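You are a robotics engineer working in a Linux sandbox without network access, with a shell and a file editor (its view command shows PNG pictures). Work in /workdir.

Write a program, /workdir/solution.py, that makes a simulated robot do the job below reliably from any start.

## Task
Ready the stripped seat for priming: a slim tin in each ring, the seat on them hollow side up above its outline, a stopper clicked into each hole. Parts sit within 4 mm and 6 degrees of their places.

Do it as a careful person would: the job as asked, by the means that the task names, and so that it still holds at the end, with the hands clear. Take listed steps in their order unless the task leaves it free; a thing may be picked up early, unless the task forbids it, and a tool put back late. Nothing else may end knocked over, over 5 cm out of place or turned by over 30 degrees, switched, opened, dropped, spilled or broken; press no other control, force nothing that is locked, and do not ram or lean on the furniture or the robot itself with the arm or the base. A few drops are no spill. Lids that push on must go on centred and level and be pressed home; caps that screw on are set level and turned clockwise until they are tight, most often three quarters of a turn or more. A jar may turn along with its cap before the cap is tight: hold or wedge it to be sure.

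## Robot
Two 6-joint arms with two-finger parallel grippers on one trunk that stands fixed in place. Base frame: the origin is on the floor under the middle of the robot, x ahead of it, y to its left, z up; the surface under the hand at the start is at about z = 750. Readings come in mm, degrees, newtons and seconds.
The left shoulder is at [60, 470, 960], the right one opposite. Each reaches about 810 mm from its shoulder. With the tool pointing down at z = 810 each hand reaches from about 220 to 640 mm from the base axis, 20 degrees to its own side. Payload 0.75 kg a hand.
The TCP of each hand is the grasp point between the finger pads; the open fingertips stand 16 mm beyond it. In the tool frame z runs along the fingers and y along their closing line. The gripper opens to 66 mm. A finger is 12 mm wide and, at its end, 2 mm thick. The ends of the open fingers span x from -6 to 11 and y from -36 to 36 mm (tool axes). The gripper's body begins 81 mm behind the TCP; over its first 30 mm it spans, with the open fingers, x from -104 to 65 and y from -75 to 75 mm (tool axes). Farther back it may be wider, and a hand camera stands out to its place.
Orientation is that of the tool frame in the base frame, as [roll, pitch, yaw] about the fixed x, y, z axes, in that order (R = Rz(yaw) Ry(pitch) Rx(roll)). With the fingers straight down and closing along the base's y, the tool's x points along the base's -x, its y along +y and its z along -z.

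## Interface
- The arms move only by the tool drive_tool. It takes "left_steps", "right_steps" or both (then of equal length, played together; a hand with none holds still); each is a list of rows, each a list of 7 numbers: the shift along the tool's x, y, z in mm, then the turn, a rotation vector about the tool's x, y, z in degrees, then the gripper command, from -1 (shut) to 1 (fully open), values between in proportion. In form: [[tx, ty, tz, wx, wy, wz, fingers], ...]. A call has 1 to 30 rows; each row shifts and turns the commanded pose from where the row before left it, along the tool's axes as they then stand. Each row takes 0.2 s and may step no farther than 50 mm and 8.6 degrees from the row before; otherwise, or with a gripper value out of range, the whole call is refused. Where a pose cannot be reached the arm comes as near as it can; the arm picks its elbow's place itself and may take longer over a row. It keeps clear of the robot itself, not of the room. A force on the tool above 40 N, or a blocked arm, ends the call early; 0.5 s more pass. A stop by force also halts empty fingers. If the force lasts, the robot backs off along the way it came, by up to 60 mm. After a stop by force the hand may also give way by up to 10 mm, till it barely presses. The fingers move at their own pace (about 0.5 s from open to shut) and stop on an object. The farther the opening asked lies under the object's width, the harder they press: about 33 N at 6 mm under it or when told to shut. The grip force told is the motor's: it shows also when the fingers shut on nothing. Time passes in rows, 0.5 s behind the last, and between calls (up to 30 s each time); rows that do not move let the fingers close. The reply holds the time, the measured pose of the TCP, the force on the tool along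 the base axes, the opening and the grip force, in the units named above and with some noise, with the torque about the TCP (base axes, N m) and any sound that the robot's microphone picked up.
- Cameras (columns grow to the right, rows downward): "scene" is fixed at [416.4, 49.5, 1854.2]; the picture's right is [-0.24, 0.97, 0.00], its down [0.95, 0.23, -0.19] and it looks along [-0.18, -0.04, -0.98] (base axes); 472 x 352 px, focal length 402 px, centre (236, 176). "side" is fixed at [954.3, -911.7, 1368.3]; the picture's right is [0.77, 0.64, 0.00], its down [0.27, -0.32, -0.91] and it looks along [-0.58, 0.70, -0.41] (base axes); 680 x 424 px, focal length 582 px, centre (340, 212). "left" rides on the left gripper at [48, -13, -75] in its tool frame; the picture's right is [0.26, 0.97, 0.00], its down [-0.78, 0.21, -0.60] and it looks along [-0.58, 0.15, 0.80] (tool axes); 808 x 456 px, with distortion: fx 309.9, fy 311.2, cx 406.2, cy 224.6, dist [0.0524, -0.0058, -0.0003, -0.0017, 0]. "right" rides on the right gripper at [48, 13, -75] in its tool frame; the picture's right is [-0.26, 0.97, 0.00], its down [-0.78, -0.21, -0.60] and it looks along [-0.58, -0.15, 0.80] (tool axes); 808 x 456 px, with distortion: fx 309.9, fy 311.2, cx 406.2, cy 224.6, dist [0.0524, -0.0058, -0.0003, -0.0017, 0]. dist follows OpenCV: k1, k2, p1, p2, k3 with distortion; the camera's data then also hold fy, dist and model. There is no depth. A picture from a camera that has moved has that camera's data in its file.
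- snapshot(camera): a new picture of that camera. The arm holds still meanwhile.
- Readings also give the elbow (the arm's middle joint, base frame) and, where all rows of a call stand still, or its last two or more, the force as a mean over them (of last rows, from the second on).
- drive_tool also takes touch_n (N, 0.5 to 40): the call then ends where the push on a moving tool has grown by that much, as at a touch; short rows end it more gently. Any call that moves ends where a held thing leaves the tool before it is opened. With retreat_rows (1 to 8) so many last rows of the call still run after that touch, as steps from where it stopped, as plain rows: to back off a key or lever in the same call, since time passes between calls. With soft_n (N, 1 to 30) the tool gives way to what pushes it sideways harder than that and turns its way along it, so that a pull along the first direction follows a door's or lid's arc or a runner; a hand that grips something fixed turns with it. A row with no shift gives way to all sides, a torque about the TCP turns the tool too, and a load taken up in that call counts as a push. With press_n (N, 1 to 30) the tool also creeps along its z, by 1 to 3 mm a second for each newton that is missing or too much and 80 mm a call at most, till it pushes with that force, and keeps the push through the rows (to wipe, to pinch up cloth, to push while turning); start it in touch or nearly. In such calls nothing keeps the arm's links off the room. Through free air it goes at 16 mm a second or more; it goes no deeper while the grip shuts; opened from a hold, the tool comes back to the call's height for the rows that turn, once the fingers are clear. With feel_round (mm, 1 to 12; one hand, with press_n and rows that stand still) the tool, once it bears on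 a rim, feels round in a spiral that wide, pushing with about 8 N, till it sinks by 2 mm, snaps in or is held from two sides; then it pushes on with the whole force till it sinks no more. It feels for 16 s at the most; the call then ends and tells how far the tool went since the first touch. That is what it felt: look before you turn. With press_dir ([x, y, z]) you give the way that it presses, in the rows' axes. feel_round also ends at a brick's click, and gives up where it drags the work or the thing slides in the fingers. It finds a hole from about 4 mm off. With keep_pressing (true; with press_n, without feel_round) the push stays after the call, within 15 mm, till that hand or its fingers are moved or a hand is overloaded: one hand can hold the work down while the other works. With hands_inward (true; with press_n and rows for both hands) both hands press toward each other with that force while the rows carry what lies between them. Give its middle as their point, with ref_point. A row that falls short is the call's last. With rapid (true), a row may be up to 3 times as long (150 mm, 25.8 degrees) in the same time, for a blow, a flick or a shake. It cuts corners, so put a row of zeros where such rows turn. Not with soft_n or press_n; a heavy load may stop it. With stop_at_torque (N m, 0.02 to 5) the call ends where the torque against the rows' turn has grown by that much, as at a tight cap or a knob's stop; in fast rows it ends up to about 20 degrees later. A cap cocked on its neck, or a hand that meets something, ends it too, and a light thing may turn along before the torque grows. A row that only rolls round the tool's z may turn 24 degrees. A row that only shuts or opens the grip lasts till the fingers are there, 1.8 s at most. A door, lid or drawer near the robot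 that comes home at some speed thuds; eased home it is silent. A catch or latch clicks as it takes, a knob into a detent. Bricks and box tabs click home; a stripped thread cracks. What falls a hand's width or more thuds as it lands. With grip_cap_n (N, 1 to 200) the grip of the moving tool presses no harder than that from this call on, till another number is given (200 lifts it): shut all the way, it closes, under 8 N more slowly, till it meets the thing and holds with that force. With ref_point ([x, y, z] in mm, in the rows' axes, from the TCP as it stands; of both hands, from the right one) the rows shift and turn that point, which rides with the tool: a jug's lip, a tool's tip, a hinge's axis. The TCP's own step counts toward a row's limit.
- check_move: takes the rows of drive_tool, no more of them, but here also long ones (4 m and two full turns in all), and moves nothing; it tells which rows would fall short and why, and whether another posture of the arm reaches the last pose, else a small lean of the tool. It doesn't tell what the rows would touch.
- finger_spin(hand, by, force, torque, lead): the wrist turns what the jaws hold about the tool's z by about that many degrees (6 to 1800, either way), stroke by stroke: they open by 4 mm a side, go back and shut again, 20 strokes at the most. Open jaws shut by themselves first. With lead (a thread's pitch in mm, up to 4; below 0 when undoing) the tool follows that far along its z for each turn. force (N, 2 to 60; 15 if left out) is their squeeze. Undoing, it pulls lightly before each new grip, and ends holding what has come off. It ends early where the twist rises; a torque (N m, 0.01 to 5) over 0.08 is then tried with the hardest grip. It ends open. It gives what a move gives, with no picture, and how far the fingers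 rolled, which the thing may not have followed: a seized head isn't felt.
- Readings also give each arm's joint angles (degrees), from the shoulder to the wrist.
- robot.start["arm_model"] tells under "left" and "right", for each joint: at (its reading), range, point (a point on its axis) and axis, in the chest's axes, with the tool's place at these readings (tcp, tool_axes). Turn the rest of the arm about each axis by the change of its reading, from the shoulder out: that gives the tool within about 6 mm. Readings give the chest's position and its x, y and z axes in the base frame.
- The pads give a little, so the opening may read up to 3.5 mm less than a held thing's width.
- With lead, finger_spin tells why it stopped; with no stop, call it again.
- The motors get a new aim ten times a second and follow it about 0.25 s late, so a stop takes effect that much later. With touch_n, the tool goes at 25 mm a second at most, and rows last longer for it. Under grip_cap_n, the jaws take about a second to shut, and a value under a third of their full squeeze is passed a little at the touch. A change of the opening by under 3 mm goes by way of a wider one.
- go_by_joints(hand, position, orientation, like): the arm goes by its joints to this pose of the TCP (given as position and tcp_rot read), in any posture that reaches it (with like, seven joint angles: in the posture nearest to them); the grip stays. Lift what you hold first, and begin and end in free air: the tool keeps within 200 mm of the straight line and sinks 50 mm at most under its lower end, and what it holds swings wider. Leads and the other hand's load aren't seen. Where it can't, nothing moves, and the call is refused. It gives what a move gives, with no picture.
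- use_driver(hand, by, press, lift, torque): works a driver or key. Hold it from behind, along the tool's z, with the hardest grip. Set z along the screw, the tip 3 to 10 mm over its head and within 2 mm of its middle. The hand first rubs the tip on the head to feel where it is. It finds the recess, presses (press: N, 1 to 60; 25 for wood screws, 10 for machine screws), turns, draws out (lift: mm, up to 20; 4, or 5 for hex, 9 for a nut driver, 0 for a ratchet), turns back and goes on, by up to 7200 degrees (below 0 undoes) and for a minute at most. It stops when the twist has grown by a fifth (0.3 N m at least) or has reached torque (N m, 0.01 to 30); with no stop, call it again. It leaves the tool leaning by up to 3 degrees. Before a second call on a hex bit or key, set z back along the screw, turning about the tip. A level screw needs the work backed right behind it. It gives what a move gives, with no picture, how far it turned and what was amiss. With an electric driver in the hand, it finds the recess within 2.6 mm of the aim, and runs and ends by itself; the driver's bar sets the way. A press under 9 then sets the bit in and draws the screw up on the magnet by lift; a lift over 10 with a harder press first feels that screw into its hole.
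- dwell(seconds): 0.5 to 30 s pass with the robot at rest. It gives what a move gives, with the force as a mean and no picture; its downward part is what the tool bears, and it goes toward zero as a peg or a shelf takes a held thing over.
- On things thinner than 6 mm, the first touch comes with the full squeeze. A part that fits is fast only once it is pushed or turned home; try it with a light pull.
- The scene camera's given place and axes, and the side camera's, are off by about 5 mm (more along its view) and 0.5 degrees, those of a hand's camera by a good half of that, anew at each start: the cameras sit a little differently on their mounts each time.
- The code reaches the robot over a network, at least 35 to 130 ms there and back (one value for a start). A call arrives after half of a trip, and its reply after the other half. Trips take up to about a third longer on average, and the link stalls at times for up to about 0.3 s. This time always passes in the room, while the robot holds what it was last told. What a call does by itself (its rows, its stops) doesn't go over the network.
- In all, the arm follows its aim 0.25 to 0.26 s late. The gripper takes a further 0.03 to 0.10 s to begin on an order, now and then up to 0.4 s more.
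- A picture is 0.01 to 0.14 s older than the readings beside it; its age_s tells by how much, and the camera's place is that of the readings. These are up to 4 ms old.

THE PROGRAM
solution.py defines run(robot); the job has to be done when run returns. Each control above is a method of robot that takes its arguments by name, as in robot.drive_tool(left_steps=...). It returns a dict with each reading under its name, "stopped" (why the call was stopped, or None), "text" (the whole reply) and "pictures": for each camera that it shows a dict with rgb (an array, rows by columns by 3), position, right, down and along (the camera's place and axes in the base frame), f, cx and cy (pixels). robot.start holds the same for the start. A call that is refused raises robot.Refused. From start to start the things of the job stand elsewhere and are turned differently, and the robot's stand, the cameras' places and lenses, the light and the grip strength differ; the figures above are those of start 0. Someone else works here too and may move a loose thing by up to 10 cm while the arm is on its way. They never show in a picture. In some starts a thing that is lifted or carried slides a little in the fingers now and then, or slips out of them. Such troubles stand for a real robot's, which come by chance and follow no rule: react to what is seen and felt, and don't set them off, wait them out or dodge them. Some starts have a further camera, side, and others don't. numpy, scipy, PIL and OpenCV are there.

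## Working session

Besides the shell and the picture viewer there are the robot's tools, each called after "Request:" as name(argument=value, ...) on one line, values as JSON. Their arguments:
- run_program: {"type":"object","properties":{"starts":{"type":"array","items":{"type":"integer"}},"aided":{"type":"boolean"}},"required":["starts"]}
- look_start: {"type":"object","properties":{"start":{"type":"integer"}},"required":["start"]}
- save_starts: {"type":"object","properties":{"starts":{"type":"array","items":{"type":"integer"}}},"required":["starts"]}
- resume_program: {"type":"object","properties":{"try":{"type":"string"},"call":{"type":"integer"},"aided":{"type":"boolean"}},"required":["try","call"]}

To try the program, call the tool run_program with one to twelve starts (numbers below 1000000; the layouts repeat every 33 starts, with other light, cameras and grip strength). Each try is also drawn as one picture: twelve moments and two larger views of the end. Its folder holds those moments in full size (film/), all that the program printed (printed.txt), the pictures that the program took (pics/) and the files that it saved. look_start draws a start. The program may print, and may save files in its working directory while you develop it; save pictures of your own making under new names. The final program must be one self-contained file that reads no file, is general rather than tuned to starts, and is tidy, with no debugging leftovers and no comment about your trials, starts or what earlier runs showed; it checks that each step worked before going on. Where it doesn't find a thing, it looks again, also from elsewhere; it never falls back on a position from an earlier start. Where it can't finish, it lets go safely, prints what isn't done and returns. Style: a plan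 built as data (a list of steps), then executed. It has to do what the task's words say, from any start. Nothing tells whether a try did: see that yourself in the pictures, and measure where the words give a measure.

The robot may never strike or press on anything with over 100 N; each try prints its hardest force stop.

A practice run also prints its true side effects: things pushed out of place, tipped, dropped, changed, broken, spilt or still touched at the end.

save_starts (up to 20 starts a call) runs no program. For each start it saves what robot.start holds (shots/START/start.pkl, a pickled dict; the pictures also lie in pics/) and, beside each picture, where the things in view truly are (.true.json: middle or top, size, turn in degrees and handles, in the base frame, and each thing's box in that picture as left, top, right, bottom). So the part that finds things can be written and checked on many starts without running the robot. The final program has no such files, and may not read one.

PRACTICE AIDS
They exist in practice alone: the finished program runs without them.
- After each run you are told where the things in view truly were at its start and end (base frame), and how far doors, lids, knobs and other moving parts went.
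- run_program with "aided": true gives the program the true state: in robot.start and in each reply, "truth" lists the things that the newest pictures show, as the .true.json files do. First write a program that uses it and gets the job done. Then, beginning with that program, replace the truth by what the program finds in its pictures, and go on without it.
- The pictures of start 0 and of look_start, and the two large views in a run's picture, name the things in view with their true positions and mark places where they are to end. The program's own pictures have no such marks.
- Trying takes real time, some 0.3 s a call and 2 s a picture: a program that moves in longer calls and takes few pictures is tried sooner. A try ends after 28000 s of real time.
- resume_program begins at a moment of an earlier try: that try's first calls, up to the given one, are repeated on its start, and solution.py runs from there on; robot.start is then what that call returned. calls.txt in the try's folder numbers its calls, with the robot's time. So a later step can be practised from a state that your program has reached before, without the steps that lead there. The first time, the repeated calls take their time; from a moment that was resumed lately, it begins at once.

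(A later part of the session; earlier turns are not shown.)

```bash
cd /workdir && md5sum solution.py final_028.py && wc -l solution.py && grep -n -i -E "truth|open\(|imwrite|\.save\(|pickle|start ?[0-9]" solution.py | head; cat w19.py; cat w18.py; python w19.py 029 && cp v/w19.png v/end029.png && python w19.py 031 && cp v/w19.png v/end031.png && python w18.py 031_start666 031_start679 031_start682; ls -la v/end029.png v/end031.png v/w18.png
```

```text
90e47b081fa20629a41107919727135b  solution.py
90e47b081fa20629a41107919727135b  final_028.py
2288 solution.py
import glob,cv2,sys,numpy as np
ims=[]
for d in sorted(glob.glob(f'runs/{sys.argv[1]}_start*')):
    im=cv2.imread(sorted(glob.glob(d+'/film/*.png'))[-1]);im=cv2.resize(im,(400,298));cv2.putText(im,d.split('_')[-1],(4,16),0,0.55,(0,255,255),2);ims.append(im)
ims+=[ims[0]*0]*(-len(ims)%4)
cv2.imwrite('v/w19.png',np.vstack([np.hstack(ims[k:k+4]) for k in range(0,len(ims),4)]))
"""for each recovery: the last two hand pictures before it, the scene picture after it"""
import glob,cv2,sys,numpy as np
rows=[]
for run in sys.argv[1:]:
    fs=sorted(glob.glob(f'runs/{run}/pics/*.png'));sc=[k for k,f in enumerate(fs) if 'scene' in f][3:]
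    for k in sc:
        ims=[]
        for f in (fs[k-3],fs[k-2],fs[k-1],fs[k]):
            im=cv2.imread(f);im=cv2.resize(im,(int(im.shape[1]*270/im.shape[0]),270));im=np.pad(im,((0,0),(0,max(0,480-im.shape[1])),(0,0)))[:,:480].copy()
            cv2.putText(im,run[4:]+' '+f.split('/')[-1][:-4],(4,16),0,0.55,(0,255,255),2);ims.append(im)
        rows.append(np.hstack(ims))
cv2.imwrite('v/w18.png',np.vstack(rows))
-rw-r--r-- 1 agent agent 1809531 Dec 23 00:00 v/end029.png
-rw-r--r-- 1 agent agent 1834922 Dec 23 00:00 v/end031.png
-rw-r--r-- 1 agent agent 2761531 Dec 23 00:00 v/w18.png
```

View /workdir/v/end029.png

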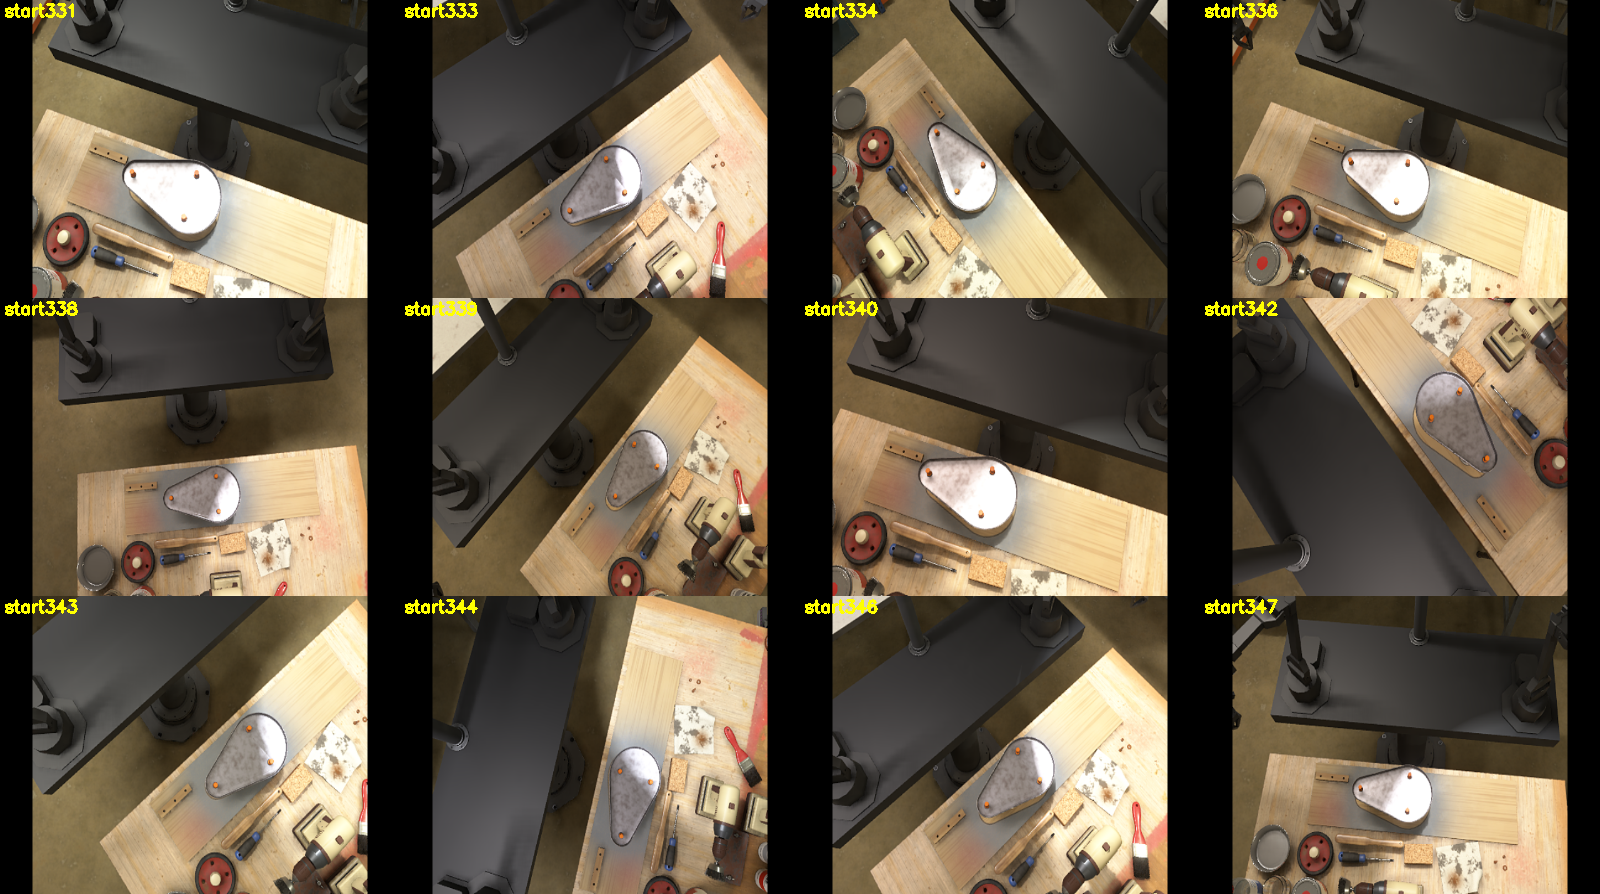

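View /workdir/v/end031.png

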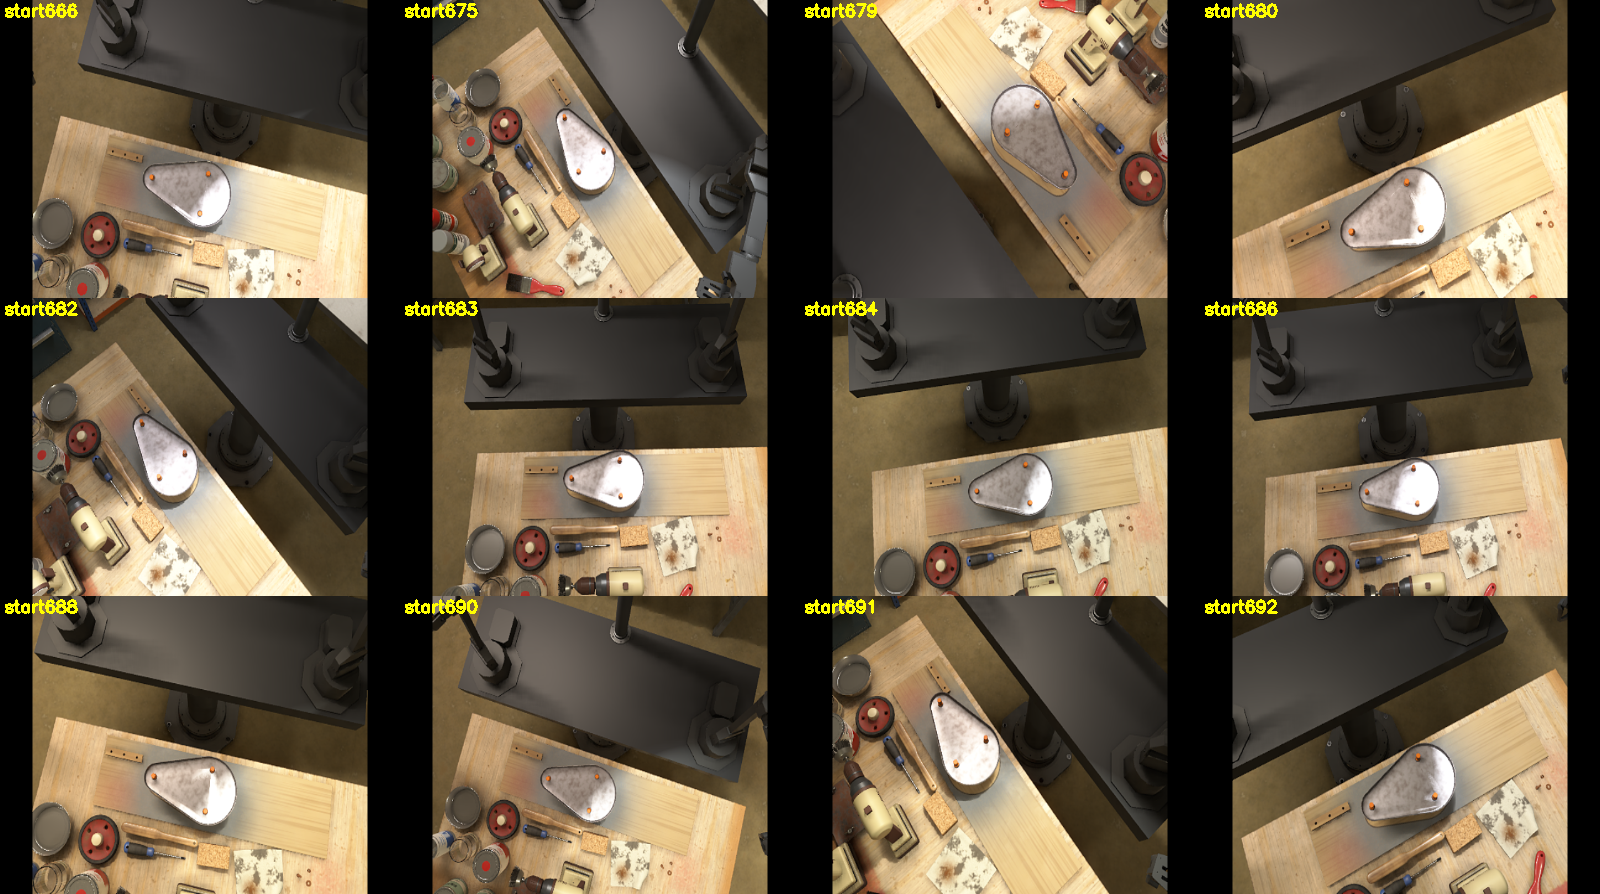

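View /workdir/v/w18.png

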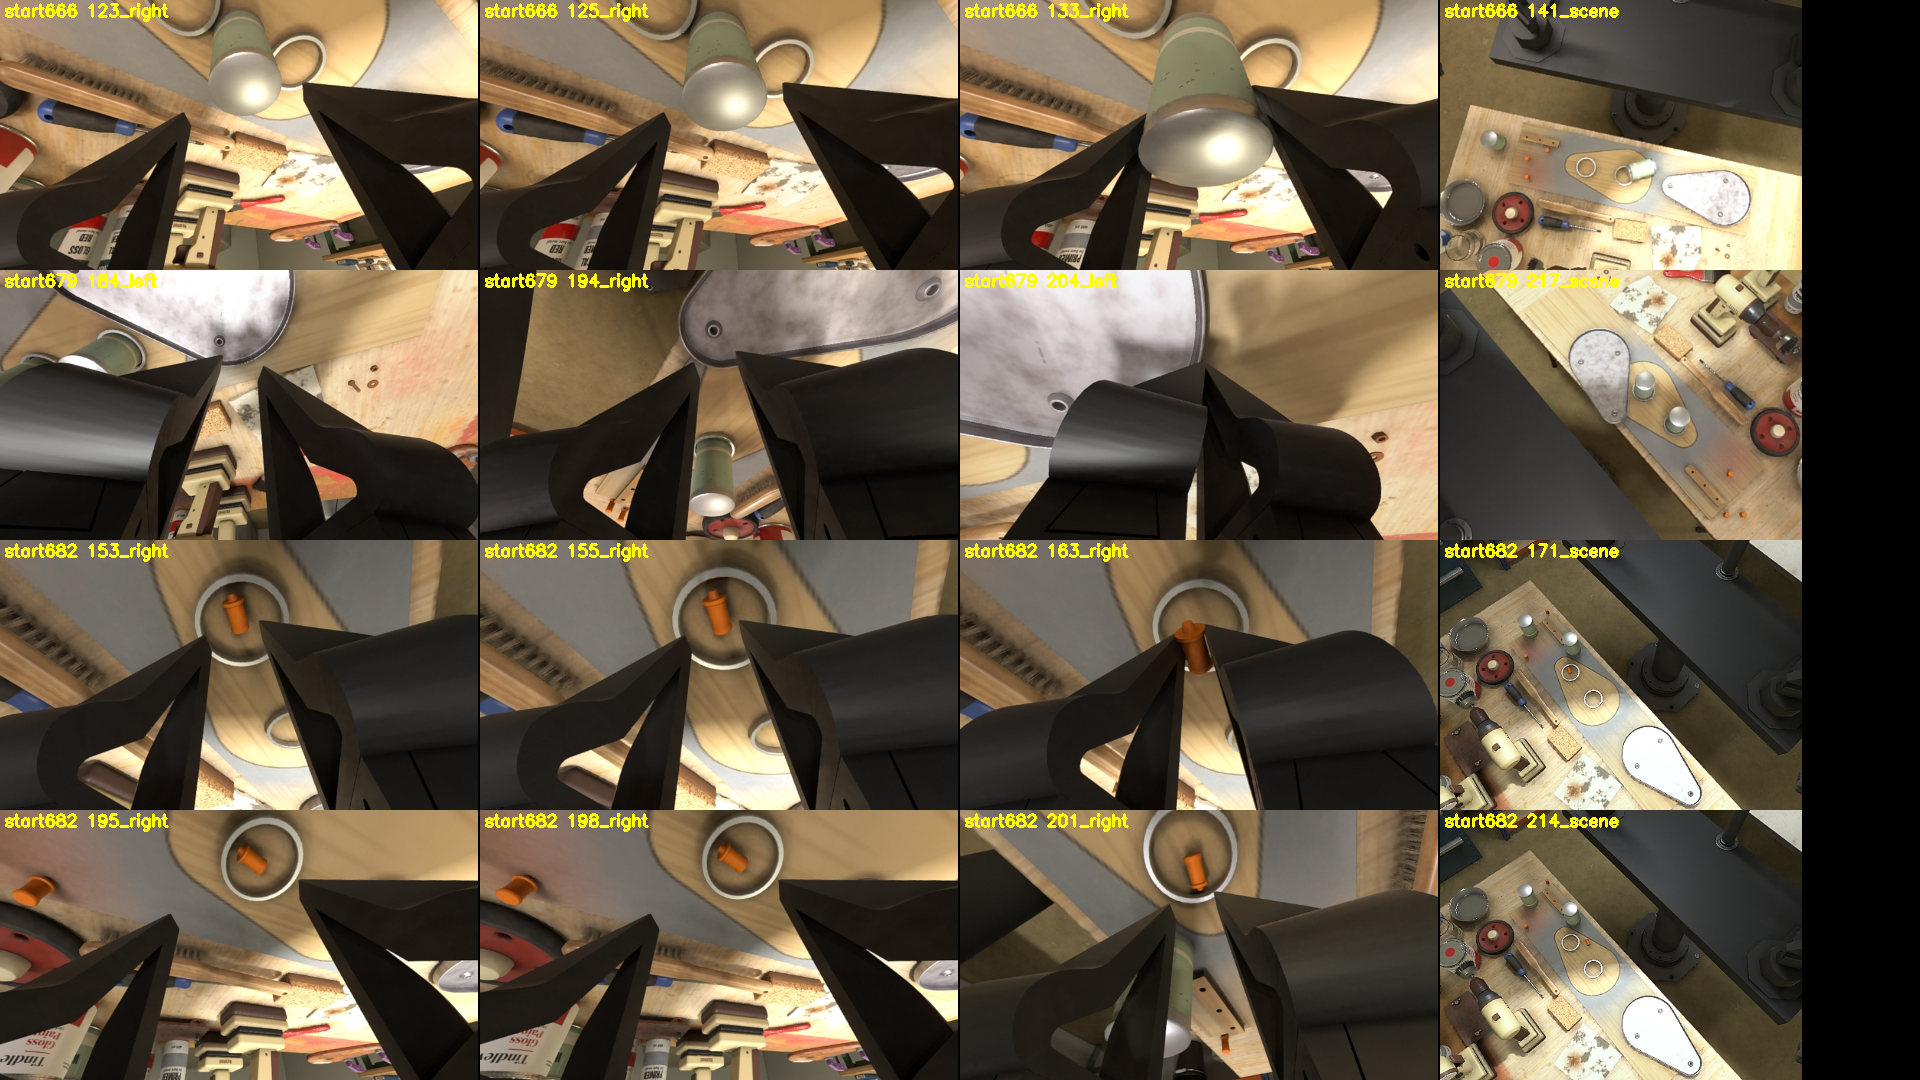

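```bash
cd /workdir && cat w20.py && python w20.py 031_start666; ls -t v | head -3; for s in 666 679 682; do echo "== $s"; cat runs/031_start$s/printed.txt; done; for r in 028 029 031; do for d in runs/${r}_start*; do echo "$d: $(tr '\n' '|' < $d/printed.txt | cut -c1-420)"; done; done
```

```text
import glob,cv2,sys,numpy as np
ims=[]
for run in sys.argv[1:]:
    fs=sorted(glob.glob(f'runs/{run}/pics/*.png'));n=[int(f.split('/')[-1].split('_')[0]) for f in fs]
    k=[k for k in range(8,len(fs)-1) if 'left' in fs[k] and 'right' in fs[k+1] and n[k+1]==n[k]+1][-1]
    f=[f for f in fs[:k] if 'right' in f][-1];im=cv2.imread(f);cv2.putText(im,f'{run} {f[-13:]}',(4,16),0,0.55,(0,255,255),2);ims.append(im)
cv2.imwrite('v/w20.png',cv2.resize(np.hstack(ims),None,fx=0.7,fy=0.7))
w20.png
w18.png
end031.png
== 666
Not yet so that a tin stands in each ring: the right arm was stopped on its way.
Done: the seat is ready for priming.
== 679
Not yet so that the seat lies on the tins: the seat does not come up level.
Done: the seat is ready for priming.
== 682
Not yet so that no stopper is in the way: the stopper cannot be set down as it is held.
Done: the seat is ready for priming.
runs/028_start110: Not yet so that a tin stands in each ring: the left arm was stopped on its way.|Done: the seat is ready for priming.|
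runs/028_start114: Done: the seat is ready for priming.|
runs/028_start121: Not yet so that no stopper is in the way: the stopper cannot be set down as it is held.|Not yet so that a stopper is clicked into the near rear hole: the stopper is not in the hand.|Done: the seat is ready for priming.|
runs/028_start124: Done: the seat is ready for priming.|
runs/028_start134: Done: the seat is ready for priming.|
runs/028_start139: Done: the seat is ready for priming.|
runs/028_start153: Done: the seat is ready for priming.|
runs/028_start161: Done: the seat is ready for priming.|
runs/028_start170: Not yet so that the seat lies on the tins: the seat was stopped or lost on its way.|Done: the seat is ready for priming.|
runs/028_start183: Not yet so that the seat lies on the tins: the seat was stopped or lost on its way.|Done: the seat is ready for priming.|
runs/028_start198: Not yet so that a stopper is clicked into the near rear hole: the stopper is not where it was.|Done: the seat is ready for priming.|
runs/028_start225: Not yet so that a tin stands in each ring: the right arm was stopped on its way.|Done: the seat is ready for priming.|
runs/029_start331: Done: the seat is ready for priming.|
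runs/029_start333: Done: the seat is ready for priming.|
runs/029_start334: Done: the seat is ready for priming.|
runs/029_start336: Not yet so that the seat lies on the tins: the seat was stopped or lost on its way.|Not yet so that the seat lies on the tins: the seat was stopped or lost on its way.|Not yet so that the seat lies on the tins: the seat does not come up level.|Done: the seat is ready for priming.|
runs/029_start338: Not yet so that a tin stands in each ring: the tin is not where it was.|Done: the seat is ready for priming.|
runs/029_start339: Not yet so that a stopper is clicked into the far rear hole: the stopper is not where it was.|Done: the seat is ready for priming.|
runs/029_start340: Done: the seat is ready for priming.|
runs/029_start342: Done: the seat is ready for priming.|
runs/029_start343: Not yet so that the seat lies on the tins: the seat was stopped or lost on its way.|Done: the seat is ready for priming.|
runs/029_start344: Done: the seat is ready for priming.|
runs/029_start346: Done: the seat is ready for priming.|
runs/029_start347: Done: the seat is ready for priming.|
runs/031_start666: Not yet so that a tin stands in each ring: the right arm was stopped on its way.|Done: the seat is ready for priming.|
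runs/031_start675: Done: the seat is ready for priming.|
runs/031_start679: Not yet so that the seat lies on the tins: the seat does not come up level.|Done: the seat is ready for priming.|
runs/031_start680: Done: the seat is ready for priming.|
runs/031_start682: Not yet so that no stopper is in the way: the stopper cannot be set down as it is held.|Done: the seat is ready for priming.|
runs/031_start683: Done: the seat is ready for priming.|
runs/031_start684: Done: the seat is ready for priming.|
runs/031_start686: Done: the seat is ready for priming.|
runs/031_start688: Done: the seat is ready for priming.|
runs/031_start690: Done: the seat is ready for priming.|
runs/031_start691: Done: the seat is ready for priming.|
runs/031_start692: Done: the seat is ready for priming.|
```

View /workdir/v/w20.png

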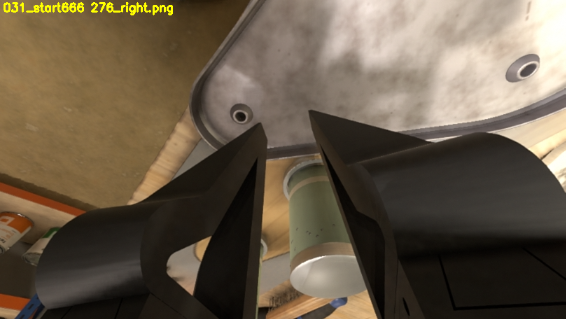

